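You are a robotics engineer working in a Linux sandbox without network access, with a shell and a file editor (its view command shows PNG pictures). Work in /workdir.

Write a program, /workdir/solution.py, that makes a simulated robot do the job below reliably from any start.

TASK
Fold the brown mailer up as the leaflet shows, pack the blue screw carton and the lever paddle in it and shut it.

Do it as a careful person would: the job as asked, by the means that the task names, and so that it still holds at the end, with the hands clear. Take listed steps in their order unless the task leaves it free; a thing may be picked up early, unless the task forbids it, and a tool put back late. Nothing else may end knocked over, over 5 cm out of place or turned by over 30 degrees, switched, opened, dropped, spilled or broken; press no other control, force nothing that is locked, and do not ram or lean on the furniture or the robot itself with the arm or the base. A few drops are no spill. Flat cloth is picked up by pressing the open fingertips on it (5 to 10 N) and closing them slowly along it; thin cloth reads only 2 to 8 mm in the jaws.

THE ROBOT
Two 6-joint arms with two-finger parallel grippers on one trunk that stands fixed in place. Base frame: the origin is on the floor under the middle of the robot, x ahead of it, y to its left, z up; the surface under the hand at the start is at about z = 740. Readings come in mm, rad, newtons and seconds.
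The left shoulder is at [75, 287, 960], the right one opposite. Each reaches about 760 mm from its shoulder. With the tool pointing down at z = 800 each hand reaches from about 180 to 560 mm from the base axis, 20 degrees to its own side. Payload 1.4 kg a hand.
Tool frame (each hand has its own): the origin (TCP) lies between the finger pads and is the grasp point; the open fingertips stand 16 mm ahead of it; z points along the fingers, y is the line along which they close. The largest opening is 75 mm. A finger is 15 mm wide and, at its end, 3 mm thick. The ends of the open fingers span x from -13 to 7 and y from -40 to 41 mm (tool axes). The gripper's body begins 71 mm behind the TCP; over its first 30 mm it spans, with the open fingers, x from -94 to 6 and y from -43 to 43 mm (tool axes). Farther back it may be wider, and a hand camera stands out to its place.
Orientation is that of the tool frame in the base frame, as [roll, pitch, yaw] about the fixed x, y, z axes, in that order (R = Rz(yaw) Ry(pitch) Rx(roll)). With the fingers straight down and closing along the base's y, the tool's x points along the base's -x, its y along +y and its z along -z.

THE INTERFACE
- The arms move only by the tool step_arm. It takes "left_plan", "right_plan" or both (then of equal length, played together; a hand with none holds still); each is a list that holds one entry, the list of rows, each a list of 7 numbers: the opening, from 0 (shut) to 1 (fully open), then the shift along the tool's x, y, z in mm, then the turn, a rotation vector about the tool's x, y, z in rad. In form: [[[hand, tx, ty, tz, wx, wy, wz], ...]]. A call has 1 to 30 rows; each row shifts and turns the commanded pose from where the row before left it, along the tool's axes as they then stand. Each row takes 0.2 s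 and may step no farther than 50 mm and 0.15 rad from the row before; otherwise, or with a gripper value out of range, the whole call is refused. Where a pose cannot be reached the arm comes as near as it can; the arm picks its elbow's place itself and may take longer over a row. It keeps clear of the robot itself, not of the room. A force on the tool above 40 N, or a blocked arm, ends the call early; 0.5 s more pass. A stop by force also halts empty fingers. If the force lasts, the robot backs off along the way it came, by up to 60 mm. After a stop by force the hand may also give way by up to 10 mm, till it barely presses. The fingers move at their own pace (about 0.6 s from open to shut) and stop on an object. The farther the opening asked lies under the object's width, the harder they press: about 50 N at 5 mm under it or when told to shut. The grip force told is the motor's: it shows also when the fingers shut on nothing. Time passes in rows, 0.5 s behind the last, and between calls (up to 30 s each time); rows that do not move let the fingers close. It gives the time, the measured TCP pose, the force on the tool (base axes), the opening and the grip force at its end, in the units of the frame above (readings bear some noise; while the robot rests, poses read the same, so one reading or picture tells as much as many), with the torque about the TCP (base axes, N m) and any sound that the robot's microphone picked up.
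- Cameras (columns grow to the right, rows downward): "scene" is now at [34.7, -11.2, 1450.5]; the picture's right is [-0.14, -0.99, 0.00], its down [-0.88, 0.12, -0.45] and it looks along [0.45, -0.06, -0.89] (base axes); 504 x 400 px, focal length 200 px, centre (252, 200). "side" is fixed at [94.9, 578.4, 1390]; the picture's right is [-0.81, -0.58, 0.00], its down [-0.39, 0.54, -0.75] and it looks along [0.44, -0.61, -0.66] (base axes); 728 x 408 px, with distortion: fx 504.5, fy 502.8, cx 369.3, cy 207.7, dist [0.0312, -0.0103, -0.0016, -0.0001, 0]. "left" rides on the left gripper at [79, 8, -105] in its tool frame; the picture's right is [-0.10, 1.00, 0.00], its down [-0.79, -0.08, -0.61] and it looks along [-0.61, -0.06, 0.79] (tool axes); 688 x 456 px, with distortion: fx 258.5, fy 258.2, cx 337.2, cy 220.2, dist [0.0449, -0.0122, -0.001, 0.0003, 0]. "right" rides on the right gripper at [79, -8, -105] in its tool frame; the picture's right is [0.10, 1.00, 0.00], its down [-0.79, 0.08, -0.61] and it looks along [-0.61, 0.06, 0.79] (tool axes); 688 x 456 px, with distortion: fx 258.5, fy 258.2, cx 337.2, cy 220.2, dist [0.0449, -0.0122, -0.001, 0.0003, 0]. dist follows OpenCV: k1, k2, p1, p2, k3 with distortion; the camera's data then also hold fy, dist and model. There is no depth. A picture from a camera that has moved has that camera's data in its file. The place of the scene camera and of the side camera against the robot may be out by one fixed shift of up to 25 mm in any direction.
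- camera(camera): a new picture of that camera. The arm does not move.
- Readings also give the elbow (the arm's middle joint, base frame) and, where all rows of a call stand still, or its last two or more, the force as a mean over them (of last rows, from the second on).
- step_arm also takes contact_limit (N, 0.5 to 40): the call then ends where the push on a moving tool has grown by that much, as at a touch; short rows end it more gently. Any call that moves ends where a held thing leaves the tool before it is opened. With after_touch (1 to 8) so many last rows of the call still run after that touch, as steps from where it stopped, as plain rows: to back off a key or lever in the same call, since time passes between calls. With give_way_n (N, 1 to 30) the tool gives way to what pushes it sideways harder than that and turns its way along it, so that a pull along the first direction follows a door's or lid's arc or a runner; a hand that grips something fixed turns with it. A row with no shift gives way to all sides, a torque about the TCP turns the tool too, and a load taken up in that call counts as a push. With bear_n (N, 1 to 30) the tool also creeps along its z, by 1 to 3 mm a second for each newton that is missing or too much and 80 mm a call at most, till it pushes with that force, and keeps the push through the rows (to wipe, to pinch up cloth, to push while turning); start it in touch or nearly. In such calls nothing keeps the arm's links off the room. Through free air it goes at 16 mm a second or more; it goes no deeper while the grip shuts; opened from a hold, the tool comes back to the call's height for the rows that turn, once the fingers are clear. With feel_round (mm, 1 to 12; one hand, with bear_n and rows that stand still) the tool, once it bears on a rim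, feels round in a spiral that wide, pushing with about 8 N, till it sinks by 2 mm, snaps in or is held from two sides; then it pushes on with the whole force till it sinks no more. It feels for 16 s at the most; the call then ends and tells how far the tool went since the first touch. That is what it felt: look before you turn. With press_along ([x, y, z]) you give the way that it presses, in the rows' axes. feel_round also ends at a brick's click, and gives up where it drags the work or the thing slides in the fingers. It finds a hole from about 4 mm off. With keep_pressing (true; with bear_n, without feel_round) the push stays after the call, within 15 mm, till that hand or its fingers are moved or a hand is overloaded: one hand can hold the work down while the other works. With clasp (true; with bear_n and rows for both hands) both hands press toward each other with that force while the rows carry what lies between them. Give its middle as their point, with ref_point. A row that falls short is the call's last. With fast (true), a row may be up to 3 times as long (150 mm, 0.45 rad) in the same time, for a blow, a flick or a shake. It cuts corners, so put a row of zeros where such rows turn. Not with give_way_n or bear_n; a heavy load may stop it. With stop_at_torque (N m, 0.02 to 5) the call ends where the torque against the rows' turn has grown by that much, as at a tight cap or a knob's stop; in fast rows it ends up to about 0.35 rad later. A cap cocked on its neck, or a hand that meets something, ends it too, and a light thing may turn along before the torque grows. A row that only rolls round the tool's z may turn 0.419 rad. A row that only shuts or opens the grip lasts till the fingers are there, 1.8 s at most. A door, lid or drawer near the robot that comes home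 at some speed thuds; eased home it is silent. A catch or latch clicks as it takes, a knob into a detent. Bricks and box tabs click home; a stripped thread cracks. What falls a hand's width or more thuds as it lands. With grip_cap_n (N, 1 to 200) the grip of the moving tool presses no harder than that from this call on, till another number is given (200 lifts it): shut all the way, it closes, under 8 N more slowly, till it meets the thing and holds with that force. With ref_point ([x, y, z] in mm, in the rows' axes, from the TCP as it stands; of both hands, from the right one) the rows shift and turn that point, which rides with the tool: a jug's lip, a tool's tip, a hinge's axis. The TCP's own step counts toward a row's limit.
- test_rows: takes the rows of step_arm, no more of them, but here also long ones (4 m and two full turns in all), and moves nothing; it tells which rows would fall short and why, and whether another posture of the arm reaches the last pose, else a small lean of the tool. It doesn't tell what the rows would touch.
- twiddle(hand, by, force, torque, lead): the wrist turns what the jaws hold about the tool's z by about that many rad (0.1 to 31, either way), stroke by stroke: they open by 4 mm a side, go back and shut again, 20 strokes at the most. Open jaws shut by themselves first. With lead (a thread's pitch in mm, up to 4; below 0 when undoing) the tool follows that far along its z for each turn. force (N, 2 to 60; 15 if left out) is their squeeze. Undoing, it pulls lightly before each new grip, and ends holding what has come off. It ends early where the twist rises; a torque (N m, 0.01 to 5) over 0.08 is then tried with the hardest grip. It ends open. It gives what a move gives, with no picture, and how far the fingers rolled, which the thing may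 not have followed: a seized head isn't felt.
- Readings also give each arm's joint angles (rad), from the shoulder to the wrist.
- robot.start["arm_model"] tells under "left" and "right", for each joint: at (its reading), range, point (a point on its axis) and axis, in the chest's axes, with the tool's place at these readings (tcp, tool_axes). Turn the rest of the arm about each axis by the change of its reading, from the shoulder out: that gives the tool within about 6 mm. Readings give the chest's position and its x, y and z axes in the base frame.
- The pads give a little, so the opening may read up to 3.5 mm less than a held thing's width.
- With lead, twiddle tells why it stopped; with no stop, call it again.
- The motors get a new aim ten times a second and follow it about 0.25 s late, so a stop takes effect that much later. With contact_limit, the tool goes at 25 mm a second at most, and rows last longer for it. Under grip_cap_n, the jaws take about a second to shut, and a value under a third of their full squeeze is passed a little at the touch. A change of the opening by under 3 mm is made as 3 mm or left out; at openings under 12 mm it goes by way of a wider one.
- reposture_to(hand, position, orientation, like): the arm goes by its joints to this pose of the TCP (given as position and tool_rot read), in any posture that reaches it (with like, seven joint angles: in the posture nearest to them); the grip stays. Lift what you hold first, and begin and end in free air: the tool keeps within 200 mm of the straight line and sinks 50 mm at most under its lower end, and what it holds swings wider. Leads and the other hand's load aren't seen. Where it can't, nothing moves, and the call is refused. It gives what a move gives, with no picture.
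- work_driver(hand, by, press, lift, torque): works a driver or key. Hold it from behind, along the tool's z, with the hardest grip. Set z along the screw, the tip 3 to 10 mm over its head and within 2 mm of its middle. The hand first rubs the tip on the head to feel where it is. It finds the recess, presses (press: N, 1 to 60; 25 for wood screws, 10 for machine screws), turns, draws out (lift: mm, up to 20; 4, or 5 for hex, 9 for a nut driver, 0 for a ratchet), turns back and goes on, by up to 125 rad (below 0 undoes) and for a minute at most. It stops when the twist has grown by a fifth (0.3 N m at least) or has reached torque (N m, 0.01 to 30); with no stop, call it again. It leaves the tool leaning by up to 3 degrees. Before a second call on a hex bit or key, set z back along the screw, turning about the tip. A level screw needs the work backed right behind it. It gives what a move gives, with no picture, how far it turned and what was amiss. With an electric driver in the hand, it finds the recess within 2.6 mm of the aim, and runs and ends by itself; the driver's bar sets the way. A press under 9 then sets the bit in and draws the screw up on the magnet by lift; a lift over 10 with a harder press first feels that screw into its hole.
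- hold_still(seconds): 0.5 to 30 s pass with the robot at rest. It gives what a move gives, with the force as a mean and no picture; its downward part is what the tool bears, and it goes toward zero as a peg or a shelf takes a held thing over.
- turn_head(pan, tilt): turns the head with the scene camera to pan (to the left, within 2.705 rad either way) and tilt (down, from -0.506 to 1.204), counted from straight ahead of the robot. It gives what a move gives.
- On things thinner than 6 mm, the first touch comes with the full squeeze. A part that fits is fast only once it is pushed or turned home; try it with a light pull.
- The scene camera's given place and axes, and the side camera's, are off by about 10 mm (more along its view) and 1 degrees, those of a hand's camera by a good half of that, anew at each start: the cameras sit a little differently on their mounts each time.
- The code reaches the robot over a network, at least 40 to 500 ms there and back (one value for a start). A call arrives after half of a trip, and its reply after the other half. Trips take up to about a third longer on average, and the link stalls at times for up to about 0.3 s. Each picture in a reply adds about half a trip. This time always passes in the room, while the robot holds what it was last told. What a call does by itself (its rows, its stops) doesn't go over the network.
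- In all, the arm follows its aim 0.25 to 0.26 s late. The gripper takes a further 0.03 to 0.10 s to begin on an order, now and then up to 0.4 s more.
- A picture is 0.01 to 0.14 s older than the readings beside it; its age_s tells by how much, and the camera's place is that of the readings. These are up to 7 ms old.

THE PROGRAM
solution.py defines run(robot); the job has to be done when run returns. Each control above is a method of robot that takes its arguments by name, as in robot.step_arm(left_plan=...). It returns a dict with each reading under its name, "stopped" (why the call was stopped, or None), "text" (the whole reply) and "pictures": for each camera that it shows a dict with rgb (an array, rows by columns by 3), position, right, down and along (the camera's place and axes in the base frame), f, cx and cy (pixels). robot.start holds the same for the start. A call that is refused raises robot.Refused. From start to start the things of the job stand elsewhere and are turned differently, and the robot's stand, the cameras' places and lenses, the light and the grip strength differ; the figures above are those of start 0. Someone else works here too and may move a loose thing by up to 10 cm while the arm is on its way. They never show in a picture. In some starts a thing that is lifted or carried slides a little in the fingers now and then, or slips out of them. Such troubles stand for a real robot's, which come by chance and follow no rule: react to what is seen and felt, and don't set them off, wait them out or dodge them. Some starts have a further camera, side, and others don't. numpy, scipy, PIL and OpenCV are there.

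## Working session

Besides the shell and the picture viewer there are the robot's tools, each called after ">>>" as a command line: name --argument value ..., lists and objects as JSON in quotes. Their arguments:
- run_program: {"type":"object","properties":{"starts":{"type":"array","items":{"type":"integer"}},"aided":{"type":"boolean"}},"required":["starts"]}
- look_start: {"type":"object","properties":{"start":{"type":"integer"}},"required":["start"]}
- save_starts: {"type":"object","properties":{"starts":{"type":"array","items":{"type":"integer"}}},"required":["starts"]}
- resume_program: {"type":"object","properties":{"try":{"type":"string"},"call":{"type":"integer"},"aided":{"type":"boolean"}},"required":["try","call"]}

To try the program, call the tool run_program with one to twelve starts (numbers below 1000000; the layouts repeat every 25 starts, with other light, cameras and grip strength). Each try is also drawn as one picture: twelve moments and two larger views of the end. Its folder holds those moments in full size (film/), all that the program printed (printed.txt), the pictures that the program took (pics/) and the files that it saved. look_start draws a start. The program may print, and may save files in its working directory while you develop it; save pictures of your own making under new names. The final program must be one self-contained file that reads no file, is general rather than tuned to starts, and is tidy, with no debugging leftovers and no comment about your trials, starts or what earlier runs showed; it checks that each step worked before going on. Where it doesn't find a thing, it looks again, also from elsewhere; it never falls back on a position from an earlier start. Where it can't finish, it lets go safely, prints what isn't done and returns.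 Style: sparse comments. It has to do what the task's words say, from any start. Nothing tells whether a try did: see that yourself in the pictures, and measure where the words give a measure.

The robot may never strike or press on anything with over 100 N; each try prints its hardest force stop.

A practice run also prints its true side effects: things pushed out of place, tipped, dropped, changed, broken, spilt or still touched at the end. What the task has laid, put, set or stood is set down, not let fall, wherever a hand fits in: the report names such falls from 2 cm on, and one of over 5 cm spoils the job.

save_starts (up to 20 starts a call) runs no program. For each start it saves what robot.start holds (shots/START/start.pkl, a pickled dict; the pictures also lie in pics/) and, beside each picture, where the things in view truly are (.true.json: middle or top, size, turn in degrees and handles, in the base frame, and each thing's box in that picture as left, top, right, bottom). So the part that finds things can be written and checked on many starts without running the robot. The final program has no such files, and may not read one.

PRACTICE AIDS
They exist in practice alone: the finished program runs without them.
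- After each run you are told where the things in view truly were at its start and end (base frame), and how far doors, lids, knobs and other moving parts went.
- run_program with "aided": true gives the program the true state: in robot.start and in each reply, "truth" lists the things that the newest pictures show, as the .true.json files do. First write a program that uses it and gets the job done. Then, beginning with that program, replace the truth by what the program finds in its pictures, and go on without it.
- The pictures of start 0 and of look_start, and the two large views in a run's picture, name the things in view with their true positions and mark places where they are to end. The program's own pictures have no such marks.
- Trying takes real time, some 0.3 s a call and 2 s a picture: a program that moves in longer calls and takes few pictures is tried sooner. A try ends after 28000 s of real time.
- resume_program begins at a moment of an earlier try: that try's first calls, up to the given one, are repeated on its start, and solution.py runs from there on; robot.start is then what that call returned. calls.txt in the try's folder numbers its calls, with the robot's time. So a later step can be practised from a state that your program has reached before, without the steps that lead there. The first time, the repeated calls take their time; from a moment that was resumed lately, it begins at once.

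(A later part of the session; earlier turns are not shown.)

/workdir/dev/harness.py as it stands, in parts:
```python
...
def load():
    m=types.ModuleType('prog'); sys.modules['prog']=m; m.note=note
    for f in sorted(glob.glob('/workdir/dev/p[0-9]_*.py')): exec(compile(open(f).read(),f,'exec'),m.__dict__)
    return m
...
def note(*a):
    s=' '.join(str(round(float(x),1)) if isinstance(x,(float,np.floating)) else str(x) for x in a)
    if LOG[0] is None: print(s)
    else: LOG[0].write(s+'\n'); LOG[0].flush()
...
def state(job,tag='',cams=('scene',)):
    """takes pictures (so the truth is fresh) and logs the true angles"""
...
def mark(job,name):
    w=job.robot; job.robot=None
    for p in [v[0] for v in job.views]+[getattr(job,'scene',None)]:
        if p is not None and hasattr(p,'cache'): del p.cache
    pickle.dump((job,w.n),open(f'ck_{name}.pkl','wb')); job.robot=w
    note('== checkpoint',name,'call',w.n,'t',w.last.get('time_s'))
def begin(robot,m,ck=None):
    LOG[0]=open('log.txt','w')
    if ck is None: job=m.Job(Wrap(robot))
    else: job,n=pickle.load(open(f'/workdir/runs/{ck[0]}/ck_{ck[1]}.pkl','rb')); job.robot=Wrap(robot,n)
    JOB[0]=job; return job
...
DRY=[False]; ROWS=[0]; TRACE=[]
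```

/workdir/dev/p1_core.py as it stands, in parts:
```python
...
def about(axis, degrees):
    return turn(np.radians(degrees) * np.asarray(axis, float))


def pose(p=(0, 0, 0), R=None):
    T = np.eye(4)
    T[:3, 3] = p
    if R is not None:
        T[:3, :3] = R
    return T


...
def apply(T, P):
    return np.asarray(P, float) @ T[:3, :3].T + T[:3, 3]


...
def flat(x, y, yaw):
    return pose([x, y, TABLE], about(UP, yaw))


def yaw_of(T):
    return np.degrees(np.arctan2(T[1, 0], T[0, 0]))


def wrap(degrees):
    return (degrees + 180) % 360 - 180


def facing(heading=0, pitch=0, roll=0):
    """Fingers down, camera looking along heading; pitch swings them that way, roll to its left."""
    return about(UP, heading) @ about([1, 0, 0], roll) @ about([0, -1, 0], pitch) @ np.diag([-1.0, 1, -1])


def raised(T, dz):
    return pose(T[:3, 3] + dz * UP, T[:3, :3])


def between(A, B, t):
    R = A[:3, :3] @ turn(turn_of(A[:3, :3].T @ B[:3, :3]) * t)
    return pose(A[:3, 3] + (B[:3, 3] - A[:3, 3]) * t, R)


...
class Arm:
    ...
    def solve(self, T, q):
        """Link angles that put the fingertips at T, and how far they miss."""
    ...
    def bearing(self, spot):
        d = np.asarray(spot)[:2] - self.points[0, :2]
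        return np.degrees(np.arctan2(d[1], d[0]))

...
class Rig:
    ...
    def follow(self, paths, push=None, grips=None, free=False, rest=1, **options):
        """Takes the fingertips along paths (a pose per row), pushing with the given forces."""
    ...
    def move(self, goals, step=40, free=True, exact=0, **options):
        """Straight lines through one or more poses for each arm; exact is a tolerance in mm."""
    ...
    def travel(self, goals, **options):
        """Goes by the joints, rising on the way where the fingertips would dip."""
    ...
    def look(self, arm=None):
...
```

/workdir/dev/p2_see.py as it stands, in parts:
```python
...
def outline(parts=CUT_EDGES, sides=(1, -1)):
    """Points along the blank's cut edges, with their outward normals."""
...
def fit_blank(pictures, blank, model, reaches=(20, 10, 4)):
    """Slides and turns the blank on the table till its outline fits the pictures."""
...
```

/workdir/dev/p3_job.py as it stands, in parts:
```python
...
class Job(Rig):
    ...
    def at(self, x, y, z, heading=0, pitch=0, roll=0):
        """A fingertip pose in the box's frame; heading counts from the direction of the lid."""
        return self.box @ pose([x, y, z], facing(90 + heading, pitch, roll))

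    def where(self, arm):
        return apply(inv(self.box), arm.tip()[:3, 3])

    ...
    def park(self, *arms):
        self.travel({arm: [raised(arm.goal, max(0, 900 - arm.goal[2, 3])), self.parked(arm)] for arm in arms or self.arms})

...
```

```bash
cd /workdir; cat dev/p2_see.py dev/p3_job.py
```

```text
# ---------------------------------------------------------------- the flat blank

# The blank's frame: origin under the middle of its floor, x to its right, y toward the lid.
HALF_WIDTH, HALF_DEPTH, WALL = 93.2, 56.5, 65.0
BLANK = [(0, -121.4), (90, -121.4), (93, -118.5), (120, -117.5), (141, -104), (141, -58), (158, -58), (159, -54.4),
         (227.5, -51), (227.5, 51), (159, 54.4), (158, 58), (141, 58), (141, 104), (120, 117.5), (88, 119), (88, 125),
         (100, 129.5), (110, 137), (125, 153), (138, 170), (138, 204), (82, 223), (77, 231), (77, 270), (71.5, 283.5),
         (58, 289.5), (0, 289.5)]
CUT_EDGES = {
    "front": [[(12, -121.4), (88, -121.4)]],
    "front ear": [[(93, -118.5), (120, -117.5), (141, -104), (141, -64)]],
    "side": [[(144, -58), (157, -58)], [(160, -54.3), (227.5, -51), (227.5, -41)], [(227.5, -17), (227.5, 17)],
             [(227.5, 41), (227.5, 51), (160, 54.3)], [(157, 58), (144, 58)]],
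    "back ear": [[(141, 64), (141, 104), (120, 117.5), (105, 118)]],
    "lid": [[(100, 129.5), (110, 137), (125, 153), (138, 170), (138, 204), (84, 222.5)],
            [(77, 234), (77, 270), (71.5, 283.5), (58, 289.5), (0, 289.5)]],
}


def outline(parts=CUT_EDGES, sides=(1, -1)):
    """Points along the blank's cut edges, with their outward normals."""
    points, normals = [], []
    for line in (np.array(line, float) for part in parts for line in CUT_EDGES[part]):
        for a, b in zip(line, line[1:]):
            count, t = max(1, int(np.linalg.norm(b - a) / 4)), unit(b - a)
            for k in range(count):
                x, y = a + (b - a) * (k + 0.5) / count
                points += [[s * x, y, CARD] for s in sides]
                normals += [[s * t[1], -t[0], 0] for s in sides]
    return np.array(points), np.array(normals)


def find_edges(picture, place, points, normals, reach):
    """Looks across each outline point for the step from card to background."""
    light, red, tone = picture.channels()
    points = points.copy()
    points[((place[:3, 3] - points) * normals).sum(1) > 0, 2] -= CARD / 2
    uv = picture.project(points, place)
    along = picture.project(points + np.cross(UP, normals), place) - uv
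    across = unit(np.c_[along[:, 1], -along[:, 0]])
    across *= np.sign(((picture.project(points + normals, place) - uv) * across).sum(1))[:, None]
    steps = np.arange(-reach - 3, reach + 3.1, 0.5)
    light, red, tone = (picture.sample(c, uv[:, None] + across[:, None] * steps[:, None]) for c in (light, red, tone))
    drop = red[:, 4:-8] - red[:, 8:-4]
    fits = (tone[:, :-12] > -0.22) & (tone[:, 12:] < -0.36) & (light[:, 12:] > 0.72 * light[:, :-12])
    score = np.where(fits, np.nan_to_num(drop), 0)
    rows, best = np.arange(len(uv)), np.clip(score.argmax(1), 1, score.shape[1] - 2)
    a, b, c = (drop[rows, best + k] for k in (-1, 0, 1))
    offset = steps[6:-6][best] + 0.5 * np.clip(0.5 * (a - c) / np.minimum(a - 2 * b + c, -1e-3), -1, 1)
    good = (score[rows, best] > 6) & np.isfinite(offset) & ((points - place[:3, 3]) @ place[:3, 2] > 30)
    return points[good], (uv + across * offset[:, None])[good], across[good]


def edge_errors(picture, place, edges):
    points, uv, across = edges
    return ((picture.project(points, place) - uv) * across).sum(1)


def fit_camera(picture, place, model):
    """The camera's place in the blank's frame, from the outline; None if it does not fit."""
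    for reach in (40, 25, 12, 5, 3):
        edges = find_edges(picture, place, *model, reach)
        if len(edges[0]) < 60:
            return None
        fit = least_squares(lambda x: np.r_[edge_errors(picture, place @ nudge(x), edges), x[:3] / 20, x[3:] / 100],
                            np.zeros(6), loss="cauchy", f_scale=max(0.6, reach / 6), x_scale=[1, 1, 1, 5, 5, 5])
        place = place @ nudge(fit.x)
    if np.median(np.abs(fit.fun)) > 0.6:
        return None
    return place, fit.jac.T @ fit.jac


def fit_blank(pictures, blank, model, reaches=(20, 10, 4)):
    """Slides and turns the blank on the table till its outline fits the pictures."""
    def shifted(x):
        return blank @ pose([x[0], x[1], 0], about(UP, x[2] / 3))

    for reach in reaches:
        found = [(p, find_edges(p, inv(blank) @ p.place, *model, reach)) for p in pictures]
        count = sum(len(edges[0]) for _, edges in found)
        if count < 20:
            return blank, 0
        fit = least_squares(lambda x: np.concatenate([edge_errors(p, inv(shifted(x)) @ p.place, e) for p, e in found] + [x / 20]),
                            np.zeros(3), loss="cauchy", f_scale=max(1, reach / 5))
        blank = shifted(fit.x)
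    return blank, int((np.abs(fit.fun) < 2).sum())


class TopView:
    """A picture laid out on a level plane."""

    def __init__(self, picture, z=TABLE, x=(80, 900), y=(-750, 750), size=4.0):
        self.size, self.origin = size, np.array([x[0], y[0]], float)
        X, Y = np.meshgrid(np.arange(*x, size), np.arange(*y, size), indexing="ij")
        self.xy = np.stack([X, Y], -1)
        uv = picture.project(np.stack([X, Y, np.full(X.shape, z)], -1))
        self.light, self.red, self.tone = (picture.sample(c, uv) for c in picture.channels())
        self.rgb = picture.sample(picture.rgb.astype(np.float32), uv)


def search_blank(picture):
    """The best place and turn for the blank's shape among the brown of the scene picture."""
    view = TopView(picture, x=(-100, 1100), y=(-900, 900), size=6.0)
    brown = np.where(np.isnan(view.tone), 0, np.where(view.tone > -0.25, 1, -1)).astype(np.float32)
    shape = np.array(BLANK + [(-x, y) for x, y in BLANK[::-1]])
    best = (-np.inf, None)
    for yaw in range(0, 360, 4):
        corners = shape @ about(UP, yaw)[:2, :2].T / view.size + 55
        mask = cv2.fillPoly(np.zeros((111, 111), np.uint8), [np.round(corners[:, ::-1] * 16).astype(np.int32)], 1, shift=4)
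        ring = cv2.dilate(mask, np.ones((7, 7), np.uint8)) - mask
        match = cv2.matchTemplate(brown, (mask / mask.sum() - 0.5 * ring / ring.sum()).astype(np.float32), cv2.TM_CCORR)
        i, j = np.unravel_index(match.argmax(), match.shape)
        if match[i, j] > best[0]:
            best = (match[i, j], flat(*view.xy[i + 55, j + 55], yaw))
    return best[1] if best[0] > 0.9 else None


def fingertip_pixels(pictures):
    """Where the two open fingertips are in a hand camera: they stay dark whatever lies behind."""
    bright = np.percentile([cv2.GaussianBlur(p.rgb.max(2).astype(np.float32), (0, 0), 0.6) for p in pictures], 60, axis=0)
    found = []
    for side in (-1, 1):
        u, v = pictures[0].project([5, side * 39.3, 14.8], pictures[0].arm.mount).astype(int)
        window = bright[v - 45:v + 60, u - 45:u + 45]
        level = (np.percentile(window[-25:], 15) + np.median(window[:25])) / 2
        _, labels = cv2.connectedComponents((window < level).astype(np.uint8))
        rows, columns = np.nonzero(labels == np.bincount(labels[-1], labels[-1] > 0).argmax())
        end = rows < rows.min() + 5
        if rows.min() == 0 or end.sum() > 60:
            return None
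        found.append([u - 45 + columns[end].mean(), v - 45 + rows[end].mean()])
    return np.array(found)


def calibrate(arms, views, tips, blanks):
    """Fits both arms' errors and the blank's places to hand pictures of the blank.

    A view is (picture, the camera's place in the blank's frame, its weight, index into blanks).
    """
    size = len(Arm.PRIOR)
    floor = np.diag(np.array([0.6, 0.6, 0.6, 3, 3, 3]) ** 2)
    weights = [np.linalg.cholesky(np.linalg.inv(np.linalg.inv(info) + floor)).T for _, _, info, _ in views]

    def split(x):
        moved = [B @ pose([a, b, 0], about(UP, c / 3)) for B, (a, b, c) in zip(blanks, x[2 * size:].reshape(-1, 3))]
        return {arm: x[i * size:(i + 1) * size] for i, arm in enumerate(arms)}, moved

    def errors(x):
        cals, moved = split(x)
        out = []
        for (picture, place, _, index), weight in zip(views, weights):
            D = inv(moved[index] @ place) @ picture.arm.camera(picture.q, picture.lag, cals[picture.arm])
            out.append(weight @ np.r_[D[:3, 3], 1000 * turn_of(D[:3, :3])])
        for arm, cal in cals.items():
            picture = next(view[0] for view in views if view[0].arm is arm)
            seen = picture.project([[5, -39.3, 14.8], [5, 39.3, 14.8]], arm.mount @ nudge(cal[12:18]))
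            out += [(seen - tips[arm]).ravel() / 0.5, (cal - Arm.PRIOR) / Arm.SPREAD]
        return np.concatenate(out)

    fit = least_squares(errors, np.r_[arms[0].cal, arms[1].cal, np.zeros(3 * len(blanks))], loss="soft_l1", f_scale=2.0, max_nfev=15)
    cals, moved = split(fit.x)
    for arm in arms:
        arm.cal = cals[arm]
    return moved, np.sqrt((fit.fun[:6 * len(views)].reshape(-1, 6) ** 2).mean(1))


# ---------------------------------------------------------------- the job

class Job(Rig):
    def __init__(self, robot):
        super().__init__(robot)
        self.views, self.blanks, self.tips = [], [], {}
        self.box = None

    def at(self, x, y, z, heading=0, pitch=0, roll=0):
        """A fingertip pose in the box's frame; heading counts from the direction of the lid."""
        return self.box @ pose([x, y, z], facing(90 + heading, pitch, roll))

    def where(self, arm):
        return apply(inv(self.box), arm.tip()[:3, 3])

    def parked(self, arm):
        return pose([290, arm.side * 420, 950], facing(arm.side * 10))

    def park(self, *arms):
        self.travel({arm: [raised(arm.goal, max(0, 900 - arm.goal[2, 3])), self.parked(arm)] for arm in arms or self.arms})

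    def find_blank(self):
        self.park()
        for pan, tilt in ((0, 1.1), (0.25, 1.0), (-0.25, 1.0)):
            self.take(self.robot.turn_head(pan=pan, tilt=tilt))
            self.scene = self.look()
            blank = search_blank(self.scene)
            if blank is not None:
                self.box = fit_blank([self.scene], blank, outline(), (4, 3, 2))[0]
                return
        raise Failed("the flat mailer is not in sight")

    def viewpoint(self, arm, target, height, swing, lean, sway):
        """A pose from which the hand's camera sees the target above its own fingers."""
        spot = target + height * UP
        for _ in range(4):
            T = arm.leaning(spot, arm.bearing(spot) + arm.side * swing, lean, arm.side * sway)
            camera = T @ pose(-TIP) @ arm.mount
            ray = camera[:3, :3] @ [0, -0.3, 1]
            spot = spot + 0.8 * (target - camera[:3, 3] - ray * (target[2] - camera[2, 3]) / ray[2])
            spot[0] = max(spot[0], 260)
        return T

    def survey(self, stations):
        """Both hands look at the flat blank from several sides; this calibrates them."""
        model, index = outline(), len(self.blanks)
        self.blanks.append(self.box)
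        middle = apply(self.box, [0, 50, 0])
        for arm in self.arms:
            pictures = []
            for dx, dy, *station in stations:
                T = self.viewpoint(arm, middle + [dx, arm.side * dy, 0], *station)
                self.travel({arm: T})
                pictures.append(self.look(arm))
                fit = fit_camera(pictures[-1], inv(self.box) @ pictures[-1].place, model)
                if fit:
                    self.views.append((pictures[-1], *fit, index))
            if arm not in self.tips:
                self.tips[arm] = fingertip_pixels(pictures)
            self.park(arm)
        self.blanks, misfit = calibrate(self.arms, self.views, self.tips, self.blanks)
        self.box = self.blanks[-1]
        note("calibration", np.round(misfit, 1), *(np.round(a.cal, 1) for a in self.arms))
        for arm in self.arms:
            arm.goal = arm.tip()


STATIONS = [(-60, 110, 150, 0, 0, 0), (-40, 60, 110, 50, 5, -20), (0, 30, 130, 95, 10, 10), (0, -40, 70, 30, 25, 15),
            (-70, 0, 100, -20, -10, -10), (-30, 30, 140, -60, 10, 15), (20, 90, 90, -95, 20, -10), (-40, 120, 60, -20, 30, 0),
            (-90, 20, 60, -50, 5, 15)]
```

```bash
cd /workdir; cat dev/harness.py solution.py dry.py dev/coll.py last.sh; cat runs/025_start8/log.txt | tail -30
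```

```text
"""dev only: builds the program from its parts, adds checkpoints, logging and debug pictures"""
import os, sys, pickle, types, glob, time, traceback
import numpy as np
np.set_printoptions(precision=1,suppress=True,linewidth=220)
def load():
    m=types.ModuleType('prog'); sys.modules['prog']=m; m.note=note
    for f in sorted(glob.glob('/workdir/dev/p[0-9]_*.py')): exec(compile(open(f).read(),f,'exec'),m.__dict__)
    return m
LOG=[None]
def note(*a):
    s=' '.join(str(round(float(x),1)) if isinstance(x,(float,np.floating)) else str(x) for x in a)
    if LOG[0] is None: print(s)
    else: LOG[0].write(s+'\n'); LOG[0].flush()
class Wrap:
    def __init__(s,robot,n=0): s.r=robot; s.n=n; s.start=robot.start; s.Refused=robot.Refused; s.truth=robot.start.get('truth'); s.last=__import__('collections').defaultdict(int,robot.start); s.T={}
    def __getattr__(s,k):
        f=getattr(s.r,k)
        def g(**kw):
            t=time.time(); r=f(**kw); s.n+=1; a=s.T.setdefault(k,[0,0,0]); a[0]+=1; a[1]+=time.time()-t; a[2]+=r.get('time_s',s.last.get('time_s',0))-s.last.get('time_s',0); TIMES.update(s.T)
            if r.get('truth'): s.truth=r['truth']
            if 'time_s' in r: s.last=r
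            for key in r:
                if key not in KNOWN and not key.startswith(('left_','right_')) and 'joints allow' not in key: note('  [',s.n,key,':',r[key],']')
            if r.get('stopped'): note('  [',s.n,'STOPPED',r['stopped'],']')
            return r
        return g
KNOWN={'stopped','text','time_s','chest position','chest axes','head pan, tilt','truth','pictures','taken'}
def short(n): return n.replace('brown mailer ','').replace('right ','R').replace('left ','L').replace(' wall','').replace('front ear','fe').replace('back ear','be').replace('lid wing','wing')
def state(job,tag='',cams=('scene',)):
    """takes pictures (so the truth is fresh) and logs the true angles"""
    if DRY[0]: return {}
    T={t['name']:t for t in job.robot.truth or []} if not cams else {}
    for c in cams:
        r=job.robot.camera(camera=c); SHOTS.append((f'{job.robot.n} {tag}',r['pictures'][c]['rgb'],c))
        for t in r.get('truth') or []: T[t['name']]=t
    m=T.get('brown mailer',{})
    note(f'#{job.robot.n}',tag,'| box',m.get('centre'),m.get('yaw'),m.get('tilt'),'|',' '.join(f"{short(n)}={t['now']:.0f}" for n,t in sorted(T.items()) if 'now' in t and abs(t['now'])>1.5))
    return T
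SHOTS=[]; TIMES={}
def sheet():
    import cv2
    if not SHOTS: return
    ims=[]
    for tag,rgb,c in SHOTS:
        rgb=np.asarray(rgb)
        if c=='scene': rgb=rgb[90:290,110:394]
        im=cv2.resize(rgb,(560,380),interpolation=cv2.INTER_CUBIC); im=(255*(im/255.)**0.8).astype(np.uint8)
        cv2.putText(im,tag,(5,20),0,0.6,(255,255,0),2); ims.append(im)
    for k in range(0,len(ims),12):
        P=ims[k:k+12]; P+=[P[0]*0]*(-len(P)%3)
        cv2.imwrite(f'sheet{k//12}.jpg',np.vstack([np.hstack(P[i:i+3]) for i in range(0,len(P),3)])[:,:,::-1],[1,88])
def mark(job,name):
    w=job.robot; job.robot=None
    for p in [v[0] for v in job.views]+[getattr(job,'scene',None)]:
        if p is not None and hasattr(p,'cache'): del p.cache
    pickle.dump((job,w.n),open(f'ck_{name}.pkl','wb')); job.robot=w
    note('== checkpoint',name,'call',w.n,'t',w.last.get('time_s'))
def begin(robot,m,ck=None):
    LOG[0]=open('log.txt','w')
    if ck is None: job=m.Job(Wrap(robot))
    else: job,n=pickle.load(open(f'/workdir/runs/{ck[0]}/ck_{ck[1]}.pkl','rb')); job.robot=Wrap(robot,n)
    JOB[0]=job; return job
JOB=[None]
def guard(f):
    def run(robot):
        t=time.time()
        try: f(robot)
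        except Exception: note(traceback.format_exc()[-900:])
        finally: sheet(); JOB[0] and mark(JOB[0],'end'); note('real s',time.time()-t,{k:np.round(v) for k,v in TIMES.items()})
    return run
class Dry:
    """offline stand-in: the arms go exactly where they are sent"""
    Refused=Exception; start={}
    def __getattr__(s,k): return lambda **kw:{}
def dry(m,run):
    """runs run(robot) without the robot, to check reach"""
    import harness, io
    import coll
    def send(self,aims,grips=None,**o):
        worst=[]
        for i in range(max(map(len,aims.values()))):
            for arm,q in aims.items():
                arm.aim=q[min(i,len(q)-1)]
                if grips and arm in grips: arm.grip=grips[arm][min(i,len(grips[arm])-1)]; arm.opening=75*arm.grip
            L,R=self.arms; worst.append(coll.clear(L,L.aim,L.grip,R,R.aim,R.grip))
        w=np.min(worst,0); ROWS[0]+=len(worst)+4
        if w.min()<15: note('  !! clearance arms/platform',w,[f'{f.name}:{f.lineno}' for f in traceback.extract_stack() if 'p3' in f.filename or 'solution' in f.filename])
        for arm,q in aims.items(): arm.q=arm.solve(arm.goal,q[-1])[0]-arm.cal[6:12]/1000
    m.Rig.send=send; m.Rig.take=lambda s,r:r
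    DRY[0]=True; os.makedirs('/tmp/dry',exist_ok=True); os.chdir('/tmp/dry'); run(Dry()); print(open('log.txt').read()[-4000:],'robot s',ROWS[0]*0.2)
DRY=[False]; ROWS=[0]; TRACE=[]
import sys; sys.path.insert(0,'/workdir/dev')
from harness import *
m=load(); globals().update({k:v for k,v in m.__dict__.items() if k[0]!='_'})
@guard
def run(robot):
    j=begin(robot,m,('009_start8','cal')); L,R=j.left,j.right
    def rep(t,cams=()): 
        T=state(j,t,cams); note('    ',apply(inv(H),R.tip()[:3,3]),R.opening,j.robot.last['right_grip_force'],T.get('brown mailer right front ear',{}).get('now'))
    H=j.box@pose([90,-80,0])
    def P(u,z,lean=0,w=0): a=np.radians(lean); return H@pose([u+w/2*np.cos(a),0,z+w/2*np.sin(a)],facing(90,0,-lean))
    def W(T,f,d): F=np.array([0,0,-f]); return np.r_[F,np.cross(T[:3,1]*d,F)]
    hold=lambda z:j.at(-170,0,z,0,0,0)
    j.travel({R:P(-5,30,-3,66),L:hold(30)},grips={R:[66/75]})
    j.move({R:P(-5,9,-3,66),L:hold(9)},step=10,free=False)
    path=[P(-5,z,-3,66) for z in (6,3,3)]+[P(-5,3,-3,w) for w in (64,62,60,58,57)]
    j.follow({R:path,L:[hold(z) for z in (6,3,3)]},push={R:[W(T,f,22) for T,f in zip(path,(4,14)+(24,)*6)],L:[[0,0,-f] for f in (4,12,20)]},grips={R:[66/75]*3+[0]},grip_cap_n=10); rep('squeezed')
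    path=[P(-3,3,a,54) for a in (0,4,8,13,19,25,32,39,46,52)]
    j.follow({R:path},push={R:[W(T,20,27) for T in path]}); rep('a52',('right',))
    j.follow({R:[P(-4,6,48,60),P(-5,9,42,66)]+[P(-6,12,a,66) for a in (35,28,21,14,7,0)]},grips={R:[66/75]},grip_cap_n=200); rep('open')
    path=[P(-6,z,0,66) for z in (8,5,3)]+[P(-5,3,0,w) for w in (58,50,42,34,26,18,10,4)]
    j.follow({R:path},push={R:[W(T,f,w/2) for T,f,w in zip(path,(0,4,12)+(15,)*8,(66,66,66,58,50,42,34,26,18,10,4))]},grips={R:[66/75]*3+[w/75 for w in (58,50,42,34,26,18,10,0)]}); rep('raised',('right',))
    j.follow({R:[P(-10,10,0,w) for w in (30,50)]+[P(-10,z,0,50) for z in (35,60)]},grips={R:[50/75]}); rep('open')
    mark(j,'raised')
    def S(a,r=40,off=4): a=np.radians(a); return P(r*np.cos(a)+off*np.sin(a),1.5+r*np.sin(a)-off*np.cos(a)*(1 if off>0 else 1))
    j.move({R:[P(55,60),P(55,25)]},step=15,grips={R:[0]})
    j.follow({R:[P(u,z) for u,z in ((45,27),(35,30),(25,34),(15,38))]+[S(a) for a in (90,100,110,120,130,140,150,160,170,175,178)]},push={R:[[0,0,0]]*12+[[0,0,-4],[0,0,-8],[0,0,-12]]}); rep('flat',('right',))
    j.follow({R:[S(a) for a in (165,150,135,120,105,90,75)]+[P(25,50),P(25,65)]}); rep('rel',('right',))
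    mark(j,'flat')
    j.move({R:[P(-25,65),P(-25,40)]},step=15)
    for low in (70,3):
        j.follow({R:[S(a,40,-4) for a in np.linspace(110,low,int((110-low)/11)+1)]}); rep(f'back{low}')
        j.follow({R:[S(a,40,-4) for a in np.linspace(low,115,int((110-low)/15)+2)]}); rep('rel')
    j.move({R:[P(-25,65),P(55,65),P(55,30)]},step=15)
    for top in (92,110):
        j.follow({R:[S(a) for a in np.linspace(50,top,6)]}); rep(f'to{top}')
        j.follow({R:[S(a) for a in np.linspace(top,45,5)]}); rep('rel')
import solution,harness
harness.dry(solution.m,solution.run)
"""dev only: rough sphere model of the arms"""
import numpy as np
S=np.array([[3,1.5,1.5,11,5,1],[3,-4,3,-4,8,1],[3,-8,5,-22,12,1],[3,-28,5,-25,9,1],[3,-5,12,-50,13,1],[3,-45,10,-48,15,1],[3,-80,12,-52,14,1],
 [3,-10,26,-85,17,0],[3,-78,26,-85,17,0],[3,-44,22,-85,20,0],[3,-44,0,-115,28,0],[3,-44,0,-145,28,0],[3,84,0,-112,15,0],[3,45,0,-114,8,0],[3,15,0,-114,8,0],
 [2,5,0,-1,34,0],[1,70,3,9,31,0],[1,67,0,-31,31,0],[0,1,19,6,34,0],[0,0,10,-61,24,0],[0,0,0,-131,24,0],[0,0,16,-235,42,0]],float)
LK=S[:,0].astype(int)
def unit(v): return v/np.linalg.norm(v)
def frames(a,q):
    T,ax,pt=a.chain(q); c=T[:3,:3]@[-44,0,-166]+T[:3,3]; x=ax[4]*np.sign(ax[4]@(pt[4]-c))
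    def F(o,z,x):
        z=unit(z); x=unit(x-z*(x@z)); M=np.eye(4); M[:3,:3]=np.array([x,np.cross(z,x),z]).T; M[:3,3]=o; return M
    u=np.cross(x,ax[3])
    return np.array([F(pt[3],pt[3]-pt[2],np.cross(ax[3],pt[3]-pt[2])),F(c,u*np.sign(u@(c-pt[3])),x),F(c,T[:3,2],x),T])
def balls(a,q,g):
    F=frames(a,q)[LK]; out=[]
    for s in (1,-1):
        p=S[:,1:4]*[1,s,1]+s*g*37.5*S[:,5:6]*[0,1,0]; out.append(np.einsum('sij,sj->si',F[:,:3,:3],p)+F[:,:3,3])
    return np.concatenate(out),np.r_[S[:,4],S[:,4]]
def clear(L,qL,gL,R,qR,gR):
    (a,r),(b,_)=balls(L,qL,gL),balls(R,qR,gR)
    p=np.r_[a,b]; d=np.stack([p[:,0]-170,np.abs(p[:,2]-850)-35],-1)
    return (np.linalg.norm(a[:,None]-b[None],axis=-1)-r[:,None]-r).min(),(np.linalg.norm(np.maximum(d,0),axis=-1)-np.r_[r,r]).min()
#!/bin/bash
rm -f /workdir/v/sheet*; d=$(ls -d /workdir/runs/* | tail -1); echo $d; cat $d/log.txt; tail -1 $d/calls.txt; for f in $d/sheet*.jpg; do [ -f $f ] && cp $f /workdir/v/; done; true
#44 squeezed | box [426.0, -13.0, 742.0] -79.0 0 | 
     [25.5 -2.  -2.2] 52.7 14.5 0.0
#46 a52 | box [426.0, -13.0, 742.0] -79.0 0 | Rfe=54
     [13.9 -0.7 21.1] 48.6 8.8 54.5
#47 open | box [426.0, -13.0, 741.0] -79.0 0 | Rfe=24
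     [28.7 -1.3 10.5] 65.6 0.1 24.3
  [ 48 stops so far : 1, the hardest at 40 N ]
  [ 48 stopped in row 11 (right hand) : the force on the tool passed its limit at 40 N (the readings are from after the stop); the commanded pose is now the measured one ]
  [ 48 STOPPED stopped in row 11 (right hand): the force on the tool passed its limit at 40 N (the readings are from after the stop); the commanded pose is now the measured one ]
         ~^^^^^^^
  File "solution.py", line 21, in run
    j.follow({R:path},push={R:[W(T,f,w/2) for T,f,w in zip(path,(0,4,12)+(15,)*8,(66,66,66,58,50,42,34,26,18,10,4))]},grips={R:[66/75]*3+[w/75 for w in (58,50,42,34,26,18,10,0)]}); rep('raised',('right',))
    ~~~~~~~~^^^^^^^^^^^^^^^^^^^^^^^^^^^^^^^^^^^^^^^^^^^^^^^^^^^^^^^^^^^^^^^^^^^^^^^^^^^^^^^^^^^^^^^^^^^^^^^^^^^^^^^^^^^^^^^^^^^^^^^^^^^^^^^^^^^^^^^^^^^^^^^^^^^^^^^^^^^^^^^^^^^^^^^
  File "/workdir/dev/p1_core.py", line 270, in follow
    self.send(aims, grips, **options)
    ~~~~~~~~~^^^^^^^^^^^^^^^^^^^^^^^^
  File "/workdir/dev/p1_core.py", line 252, in send
    raise Failed(f"a move was cut short: {trouble} {reply.get(trouble, '')}")
prog.Failed: a move was cut short: stopped in row 11 (right hand): the force on the tool passed its limit at 40 N (the readings are from after the stop); the commanded pose is now the measured one 

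== checkpoint end call 48 t 92.4
real s 37.4 {'step_arm': array([ 6., 36., 17.]), 'camera': array([1., 1., 0.])}
```

View /workdir/start0/pics/000_scene.png

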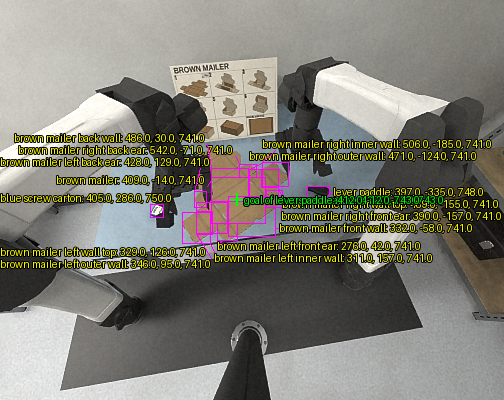

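```bash
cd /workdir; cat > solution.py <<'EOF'
import sys; sys.path.insert(0,'/workdir/dev')
from harness import *
m=load(); globals().update({k:v for k,v in m.__dict__.items() if k[0]!='_'})
@guard
def run(robot):
    j=begin(robot,m,('025_start8','end')); L,R=j.left,j.right
    def rep(t,cams=()): 
        T=state(j,t,cams); note('    ',apply(inv(H),R.tip()[:3,3]),R.opening,j.robot.last['right_grip_force'],T.get('brown mailer right front ear',{}).get('now'))
    H=j.box@pose([90,-80,0])
    def P(u,z,lean=0,w=0): a=np.radians(lean); return H@pose([u+w/2*np.cos(a),0,z+w/2*np.sin(a)],facing(90,0,-lean))
    rep('start')
    j.follow({R:[P(-10,10,0,w) for w in (30,50)]+[P(-10,z,0,50) for z in (35,60)]},grips={R:[50/75]}); rep('open')
    mark(j,'raised')
    def S(a,r=40,off=4): a=np.radians(a); return P(r*np.cos(a)+off*np.sin(a),1.5+r*np.sin(a)-off*np.cos(a))
    j.move({R:[P(55,60),P(55,25)]},step=15,grips={R:[0]})
    j.follow({R:[P(u,z) for u,z in ((45,27),(35,30),(25,34),(15,38))]+[S(a) for a in (90,100,110,120,130,140,150,160,170,175,178)]},push={R:[[0,0,0]]*12+[[0,0,-4],[0,0,-8],[0,0,-12]]}); rep('flat',('right',))
    j.follow({R:[S(a) for a in (165,150,135,120,105,90,75)]+[P(25,50),P(25,65)]}); rep('rel',('right',))
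    mark(j,'flat')
    j.move({R:[P(-25,65),P(-25,40)]},step=15)
    for low in (70,3):
        j.follow({R:[S(a,40,-4) for a in np.linspace(110,low,int((110-low)/11)+1)]}); rep(f'back{low}')
        j.follow({R:[S(a,40,-4) for a in np.linspace(low,115,int((110-low)/15)+2)]}); rep('rel')
    j.move({R:[P(-25,65),P(55,65),P(55,30)]},step=15)
    for top in (92,110):
        j.follow({R:[S(a) for a in np.linspace(50,top,6)]}); rep(f'to{top}')
        j.follow({R:[S(a) for a in np.linspace(top,45,5)]}); rep('rel')
EOF
python dry.py | tail -5
```

```text
     [-9.   0.4 40.8] 0 0 None
     [30.   0.3 27.6] 0 0 None
== checkpoint end call 48 t None
real s 0.3 {}
 robot s 34.0
```

>>> resume_program --try "025_start8" --call 48 --aided true

```text
start 8: the program ran to its end; ended at 129 s after 16 calls; force stops 1, the hardest at 40 N; side effects: spares left side is still touched; picture: runs/026_start8/film.png
truly, at the start (base frame, mm): brown mailer middle [426.0, -13.0, 741.0], turned -79.0 degrees; blue screw carton middle [332.0, 430.0, 750.0], turned -137.0 degrees; brown mailer inside top [430.0, -12.0, 743.0], turned -79.0 degrees; lever paddle middle [528.0, -310.0, 748.0], turned -148.0 degrees; brown mailer left inner wall middle [388.0, 180.0, 741.0], turned to 0.0 degrees (shut 90.0, open 0.0); brown mailer right front ear middle [361.0, -143.0, 741.0], turned to -0.0 degrees (shut 90.0, open 0.0); brown mailer left wall top middle [395.0, 146.0, 741.0], turned to 0.0 degrees (shut 90.0, open 0.0); brown mailer left outer wall middle [402.0, 111.0, 741.0], turned to -0.0 degrees (shut 90.0, open 0.0); brown mailer front wall middle [339.0, -30.0, 741.0], turned to 0.0 degrees (shut 90.0, open 0.0); brown mailer left front ear middle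 [318.0, 83.0, 741.0], turned to -0.0 degrees (shut 90.0, open 0.0); brown mailer right outer wall middle [450.0, -137.0, 741.0], turned to -0.0 degrees (shut 90.0, open 0.0); brown mailer right wall top middle [456.0, -172.0, 741.0], turned to 0.0 degrees (shut 90.0, open 0.0); brown mailer left back ear middle [490.0, 116.0, 741.0], turned to 0.0 degrees (shut 90.0, open 0.0); brown mailer right inner wall middle [463.0, -207.0, 741.0], turned to 0.0 degrees (shut 90.0, open 0.0); brown mailer right back ear middle [534.0, -109.0, 741.0], turned to 0.0 degrees (shut 90.0, open 0.0); brown mailer back wall middle [513.0, 4.0, 741.0], turned to -0.0 degrees (shut 90.0, open 0.0)
truly, at the end (base frame, mm): brown mailer middle [425.0, 2.0, 741.0], turned -82.0 degrees; blue screw carton middle [332.0, 430.0, 750.0], turned -137.0 degrees; brown mailer inside top [429.0, 2.0, 743.0], turned -82.0 degrees; lever paddle middle [528.0, -310.0, 748.0], turned -148.0 degrees; brown mailer left wall top middle [402.0, 162.0, 742.0], turned to 0.0 degrees (shut 90.0, open 0.0); brown mailer left outer wall middle [407.0, 126.0, 741.0], turned to -0.0 degrees (shut 90.0, open 0.0); brown mailer right front ear middle [354.0, -114.0, 762.0], turned to 56.5 degrees (shut 90.0, open 0.0); brown mailer left inner wall middle [397.0, 197.0, 742.0], turned to -0.0 degrees (shut 90.0, open 0.0); brown mailer right outer wall middle [444.0, -123.0, 741.0], turned to -0.0 degrees (shut 90.0, open 0.0); brown mailer right wall top middle [449.0, -158.0, 741.0], turned to 0.0 degrees (shut 90.0, open 0.0); brown mailer left front ear middle [322.0, 103.0, 742.0], turned to 0.0 degrees (shut 90.0, open 0.0); brown mailer right inner wall middle [454.0, -193.0, 742.0], turned to 0.0 degrees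 (shut 90.0, open 0.0); brown mailer left back ear middle [495.0, 128.0, 742.0], turned to 0.0 degrees (shut 90.0, open 0.0); brown mailer front wall middle [338.0, -11.0, 741.0], turned to -0.0 degrees (shut 90.0, open 0.0); brown mailer right back ear middle [529.0, -99.0, 742.0], turned to 0.0 degrees (shut 90.0, open 0.0); brown mailer back wall middle [514.0, 15.0, 742.0], turned to 0.0 degrees (shut 90.0, open 0.0)
truly, parts that move: brown mailer left inner wall turns from 90 (shut) to 0 (open) degrees: 0 at the start, 0 to 0 on the way, -0 at the end; brown mailer right front ear turns from 90 (shut) to 0 (open) degrees: -0 at the start, -0 to 172 on the way, 56.5 at the end; brown mailer left wall top turns from 90 (shut) to 0 (open) degrees: 0 at the start, 0 to 0 on the way, 0 at the end; brown mailer left outer wall turns from 90 (shut) to 0 (open) degrees: -0 at the start, -0 to -0 on the way, -0 at the end; brown mailer front wall turns from 90 (shut) to 0 (open) degrees: 0 at the start, 0 to 0.1 on the way, -0 at the end; brown mailer left front ear turns from 90 (shut) to 0 (open) degrees: -0 at the start, -0 to -0 on the way, 0 at the end; brown mailer right outer wall turns from 90 (shut) to 0 (open) degrees: -0 at the start, -0 to -0 on the way, -0 at the end; brown mailer right wall top turns from 90 (shut) to 0 (open) degrees: 0 at the start, 0 to 0 on the way, 0 at the end
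```

```bash
cd /workdir; ./last.sh
```

```text
/workdir/runs/026_start8
#48 start | box [426.0, -13.0, 742.0] -79.0 0 | Rfe=89
     [-0.8  0.1  2.9] 2.1 55.2 88.7
  [ 49 stops so far : 1, the hardest at 40 N ]
#49 open | box [426.0, -13.0, 742.0] -79.0 0 | Rfe=44
     [14.9  6.6 60.4] 50.0 0.1 44.4
== checkpoint raised call 49 t 94.3
  [ 50 stops so far : 1, the hardest at 40 N ]
  [ 51 stops so far : 1, the hardest at 40 N ]
#52 flat | box [425.0, -11.0, 742.0] -80.0 0 | Rfe=172
     [-34.9   0.5   5.5] 0.0 38.9 172.0
  [ 53 stops so far : 1, the hardest at 40 N ]
#54 rel | box [425.0, -11.0, 741.0] -80.0 0 | Rfe=94
     [27.8  1.4 64.6] 0.0 38.7 94.2
== checkpoint flat call 54 t 104.0
  [ 55 stops so far : 1, the hardest at 40 N ]
  [ 56 stops so far : 1, the hardest at 40 N ]
#56 back70 | box [425.0, -11.0, 741.0] -80.0 0 | Rfe=61
     [10.6 -2.2 36.8] 0.0 38.7 61.3
  [ 57 stops so far : 1, the hardest at 40 N ]
#57 rel | box [425.0, -11.0, 741.0] -80.0 0 | Rfe=74
     [-20.7   2.7  34.8] 0.0 39.6 74.3
  [ 58 stops so far : 1, the hardest at 40 N ]
#58 back3 | box [425.0, -11.0, 741.0] -80.0 0 | Rfe=6
     [39.  -1.9  7.4] 0.0 39.1 6.3
  [ 59 stops so far : 1, the hardest at 40 N ]
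#59 rel | box [425.0, -11.0, 742.0] -80.0 0 | Rfe=37
     [-21.    1.3  34. ] 0.0 38.9 36.7
  [ 60 stops so far : 1, the hardest at 40 N ]
  [ 61 stops so far : 1, the hardest at 40 N ]
#61 to92 | box [426.0, 2.0, 742.0] -82.0 0 | Rfe=64
     [ 7.3 -0.6 43.5] 0.0 39.4 63.7
  [ 62 stops so far : 1, the hardest at 40 N ]
#62 rel | box [426.0, 2.0, 741.0] -82.0 0 | Rfe=56
     [35.   0.6 26.2] 0.0 39.5 56.5
  [ 63 stops so far : 1, the hardest at 40 N ]
#63 to110 | box [425.0, 2.0, 741.0] -82.0 0 | Rfe=87
     [-10.7   2.7  39.6] 0.0 39.0 87.0
  [ 64 stops so far : 1, the hardest at 40 N ]
#64 rel | box [425.0, 2.0, 741.0] -82.0 0 | Rfe=57
     [34.4 -2.2 20.5] 0.0 39.7 56.6
== checkpoint end call 64 t 128.6
real s 84.6 {'step_arm': array([14., 82., 36.]), 'camera': array([2., 3., 0.])}
64 128.6 s step_arm
```

```bash
cd /workdir
python - <<'EOF'
import re
s=open('dev/p2_see.py').read()
model='''

# ---------------------------------------------------------------- the mailer's panels

def mirrored(half):
    return half + [(-x, y) for x, y in half[::-1]]


def panel_table():
    """For each panel: its parent, a point on its crease, the way it points when flat, its outline."""
    panels = {
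        "floor": (None, (0, 0), 0, mirrored([(93.2, -56.5), (93.2, 56.5)])),
        "front": ("floor", (0, -56.5), -90, mirrored([(10, -121.4), (90, -121.4), (90, -56.5)])),
        "back": ("floor", (0, 56.5), 90, mirrored([(90, 56.5), (90, 121.4)])),
        "lid": ("back", (0, 121.4), 90, mirrored([(82.3, 121.4), (82.3, 231.1)])),
        "tuck": ("lid", (0, 231.1), 90, mirrored([(77, 231.1), (77, 270), (71.5, 283.5), (58, 289.5)])),
    }
    ear = [(90, 59.5), (141, 59.5), (141, 104), (120, 117.5), (90, 118.5)]
    wing = [(82.3, 124), (100, 129.5), (110, 137), (125, 153), (138, 170), (138, 204), (82.3, 223)]
    for s in (1, -1):
        for name, parent, (x, y), shape in (
                ("front ear", "front", (90, -89), [(x, -y) for x, y in ear]), ("back ear", "back", (90, 89), ear),
                ("wing", "lid", (82.3, 187), wing),
                ("outer", "floor", (93.2, 0), [(93.2, -58), (158.4, -58), (158.4, 58), (93.2, 58)]),
                ("rim", ("outer", s), (158.4, 0), [(158.4, -54.4), (165.2, -54.3), (165.2, 54.3), (158.4, 54.4)]),
                ("inner", ("rim", s), (165.2, 0), [(165.2, -54), (227.5, -51), (227.5, 51), (165.2, 54)])):
            panels[name, s] = (parent, (s * x, y), 90 - 90 * s, [(s * x, y) for x, y in shape])
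    return panels


PANELS = panel_table()


def crease(name):
    """A crease's frame on the flat blank: x points along the flap, z up, the origin in mid card."""
    _, (x, y), way, _ = PANELS[name]
    return pose([x, y, CARD / 2], about(UP, way))


CREASES = {name: (crease(name), inv(crease(name))) for name in PANELS}


def folded(angles):
    """Where each panel is, in the mailer's frame, for these crease angles."""
    places = {None: np.eye(4)}
    for name, (parent, *_) in PANELS.items():
        c, s = np.cos(np.radians(angles.get(name, 0))), np.sin(np.radians(angles.get(name, 0)))
        there, back = CREASES[name]
        places[name] = places[parent] @ there @ np.array([[c, 0, -s, 0], [0, 1, 0, 0], [s, 0, c, 0], [0, 0, 0, 1]]) @ back
    del places[None]
    return places
'''
s=s.replace("\n\n# ---------------------------------------------------------------- the flat blank",model+"\n\n# ---------------------------------------------------------------- the flat blank",1)
open('dev/p2_see.py','w').write(s)
EOF
cat > dev/reach3.py <<'EOF'
import sys; sys.path.insert(0,'/workdir/dev')
from harness import *
import coll
m=load(); globals().update({k:v for k,v in m.__dict__.items() if k[0]!='_'})
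j,_=pickle.load(open('/workdir/runs/009_start8/ck_cal.pkl','rb')); R=j.right
R.cal=Arm.PRIOR.copy()
q0=R.solve(pose([400,-100,850],facing(30)),R.zero)[0]
def ok(T):
    q,e=R.solve(T,q0); return e<1,q
print('max lean with fingers pointing psi from away; rows r; (jaw axis in lean plane) z=10')
for r in (250,300,350,400,450,500,550,600):
    row=[]
    for psi in (0,30,60,75,90,105,120,135,150,180):
        best=[]
        for way in (1,-1):
            good=[l for l in range(0,70,4) if ok(pose([R.points[0,0]+r,R.points[0,1],750],facing(psi+90*way,0,-way*l)))[0]]
            if good and (not best or len(good)>len(best)): best=good
        row.append(f'{best[0]:2d}-{best[-1]:2d}' if best else '  -  ')
    print(r,' '.join(row))
EOF
python dev/reach3.py
```

```text
max lean with fingers pointing psi from away; rows r; (jaw axis in lean plane) z=10
250  0-32  0-68  0-68  0-68  0-68  0-68  0-60  0-52  0-52  0-48
300  0-48  0-68  0-68  0-68  0-68  0-60  0-52  0-44  0-44  0-40
350  0-52  0-68  0-68  0-68  0-68  0-52  0-44  0-36  0-36  0-32
400  0-60  0-68  0-68  0-68  0-60  0-44  0-32  0-24  0-28  0-24
450  0-64  0-68  0-68  0-68  0-44  0-24  0-16  0-12  0-20  0-16
500  0-68  0-68  4-68 12-60   -     -     -    0- 0  0-12  0- 4
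550  4-68 12-68 32-68   -     -     -     -     -     -     -  
600 16-68 28-68   -     -     -     -     -     -     -     -  
```

```bash
cd /workdir; cat >> dev/p3_job.py <<'EOF'


def down(force):
    return np.array([0, 0, -float(force), 0, 0, 0])


class Fork:
    """Poses of a hand whose jaws open across a crease: u runs along the flat flap, z out of the card."""

    def __init__(self, arm, frame, way=None, pitch=0):
        self.frame, self.pitch = frame, pitch
        self.way = way or (1 if wrap(yaw_of(frame) - arm.bearing(frame[:3, 3])) < 0 else -1)

    def __call__(self, u, z, lean=0, width=0):
        """The inner fingertip at (u, z), or the outer one if width is negative; lean points the fingers outward."""
        a = np.radians(lean)
        spot = [u + width / 2 * np.cos(a), 0, z + width / 2 * np.sin(a)]
        return self.frame @ pose(spot, facing(90 * self.way, self.pitch, -self.way * lean))

    def polar(self, angle, radius, lean=0, width=0, under=0):
        a = np.radians(angle)
        return self(radius * np.cos(a) + under * np.sin(a), radius * np.sin(a) - under * np.cos(a), lean, width)

    def weight(self, T, force, offset):
        """A push down, borne that far toward the inner finger."""
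        return np.r_[-force * UP, np.cross(T[:3, 1] * self.way * offset, -force * UP)]


class Folder(Job):
    angles = {}

    def hinge(self, name, along=0):
        return self.box @ folded(self.angles)[PANELS[name][0]] @ CREASES[name][0] @ pose([0, along, 0])

    def land(self, arm, T, force, **options):
        """Sets the open fingertips down at T and presses."""
        self.move({arm: raised(T, 7)}, step=15, free=False)
        self.follow({arm: [raised(T, z) for z in (4, 1.5, 0, 0)]}, push={arm: [down(f * force) for f in (0, 0.2, 0.6, 1)]}, **options)

    def drag(self, arm, grip, goal, force=7):
        """Slides the mailer to goal under the open fingertips, which press at grip."""
        self.travel({arm: raised(grip, 40)}, grips={arm: [1]})
        self.land(arm, grip, force)
        hold = inv(self.box) @ arm.tip()
        start = self.box
        distance, angle = gap(start, goal)
        count = 2 + int(max(distance / 10, angle / 0.07))
        path = [between(start, goal, (k + 1) / count) @ inv(start) @ grip for k in range(count)]
        self.follow({arm: path}, push={arm: down(force)}, rest=2)
        B = arm.tip() @ inv(hold)
        self.box = flat(B[0, 3], B[1, 3], yaw_of(B))
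        self.follow({arm: [arm.tip()] * 2 + [raised(arm.tip(), z) for z in (5, 15, 40)]})

    def lift(self, arm, fork, length, top):
        """Squeezes a flat flap between its edge and a finger that stands behind its crease, and tips it up."""
        wide = min(75, length + 14)
        u = (length - wide) / 2 + 2
        self.travel({arm: fork(u, 30, -3, wide)}, grips={arm: [wide / 75]})
        self.move({arm: fork(u, 8, -3, wide)}, step=10, free=False)
        held = length + 4
        path = [fork(u, z, -3, wide) for z in (4.5, 1.5, 1.5)] + [fork(u, 1.5, -3, w) for w in np.linspace(wide, held, 6)[1:]]
        self.follow({arm: path}, push={arm: [fork.weight(T, f, wide / 3) for T, f in zip(path, (4, 14) + (24,) * 6)]},
                    grips={arm: [wide / 75] * 3 + [0]}, grip_cap_n=10)
        path = [fork(u + 1, 1.5, a, held) for a in [0, 4, 8, *np.linspace(13, top, 2 + int((top - 13) / 7))]]
        self.follow({arm: path}, push={arm: [fork.weight(T, 20, held / 2) for T in path]})
        self.follow({arm: [fork(u, 5, top - 3, wide - 5), fork(u, 8, top - 8, 75), fork(u, 14, top - 14, 75)]}, grips={arm: [1]}, grip_cap_n=200)
EOF
cat > solution.py <<'EOF'
import sys; sys.path.insert(0,'/workdir/dev')
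from harness import *
m=load(); globals().update({k:v for k,v in m.__dict__.items() if k[0]!='_'})
@guard
def run(robot):
    j=begin(robot,m,('009_start8','cal')); j.__class__=Folder; L,R=j.left,j.right
    def rep(t,cams=()): 
        T=state(j,t,cams); note('    L',j.where(L),L.opening,'R',j.where(R),R.opening,'box',j.box[:2,3],yaw_of(j.box))
    j.drag(R,j.at(0,0,3,-5,12),flat(385,20,0)); rep('dragged',('scene',))
    j.move({R:raised(R.goal,80)})
    if not DRY[0]: j.box,n=fit_blank([j.look(R)],j.box,outline(),(40,20,10,4)); note('fit',n)
    rep('seen')
    mark(j,'dragged')
    hold=j.at(125,0,3,-75,30)
    j.travel({R:raised(hold,30)}); j.land(R,hold,15)
    F=Fork(L,j.hinge('tuck'))
    j.lift(L,F,58.4,48); rep('lifted',('scene',))
    j.move({L:[F(75,40,0,-75),F(70,8,-55,-75)]},step=15,free=False); rep('ready',('left',))
    mark(j,'ready')
    j.follow({L:[F(u,z,-55,-75) for u,z in ((66,4),(60,2),(54,2),(48,2),(42,2),(38,3))]}); rep('under',('left',))
    j.follow({L:[F(u,z,-55,-75) for u,z in ((36,8),(33,14),(30,20))]}); rep('up',('left','scene'))
EOF
python dry.py | tail -15
```

```text
    L [-108.5  399.3  213.8] 75.0 R [ 1.1  0.  42.7] 75 box [385.2  18. ] -0.0
    L [-108.5  399.3  213.8] 75.0 R [  1.4  -0.  122.7] 75 box [385.2  18. ] -0.0
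== checkpoint dragged call 41 t None
  !! clearance arms/platform [  5.3 124.1] ['run:17', 'lift:137']
    L [ -0.1 256.5  36.2] 75 R [124.6   1.7   4.1] 75 box [385.2  18. ] -0.0
    L [  0.  278.9  40.5] 75 R [124.6   1.7   4.1] 75 box [385.2  18. ] -0.0
== checkpoint ready call 41 t None
    L [  0.1 248.3  34.9] 75 R [124.6   1.7   4.1] 75 box [385.2  18. ] -0.0
    L [  0.1 240.3  51.9] 75 R [124.6   1.7   4.1] 75 box [385.2  18. ] -0.0
== checkpoint end call 41 t None
real s 0.4 {}
 robot s 40.6
```

```bash
cd /workdir; python - <<'EOF'
s=open('solution.py').read()
a="    j.travel({R:raised(hold,30)}); j.land(R,hold,15)\n"
s=s.replace(a,"    j.park(R)\n").replace("    j.move({L:[F(75,40,0,-75),F(70,8,-55,-75)]},step=15,free=False); rep","    j.move({L:[F(75,40,0,-75),F(70,8,-55,-75)]},step=15,free=False)\n"+a+"    rep")
open('solution.py','w').write(s)
EOF
python dry.py | grep -E '!!|Error|Failed|robot s'
```

```text
 robot s 45.2
```

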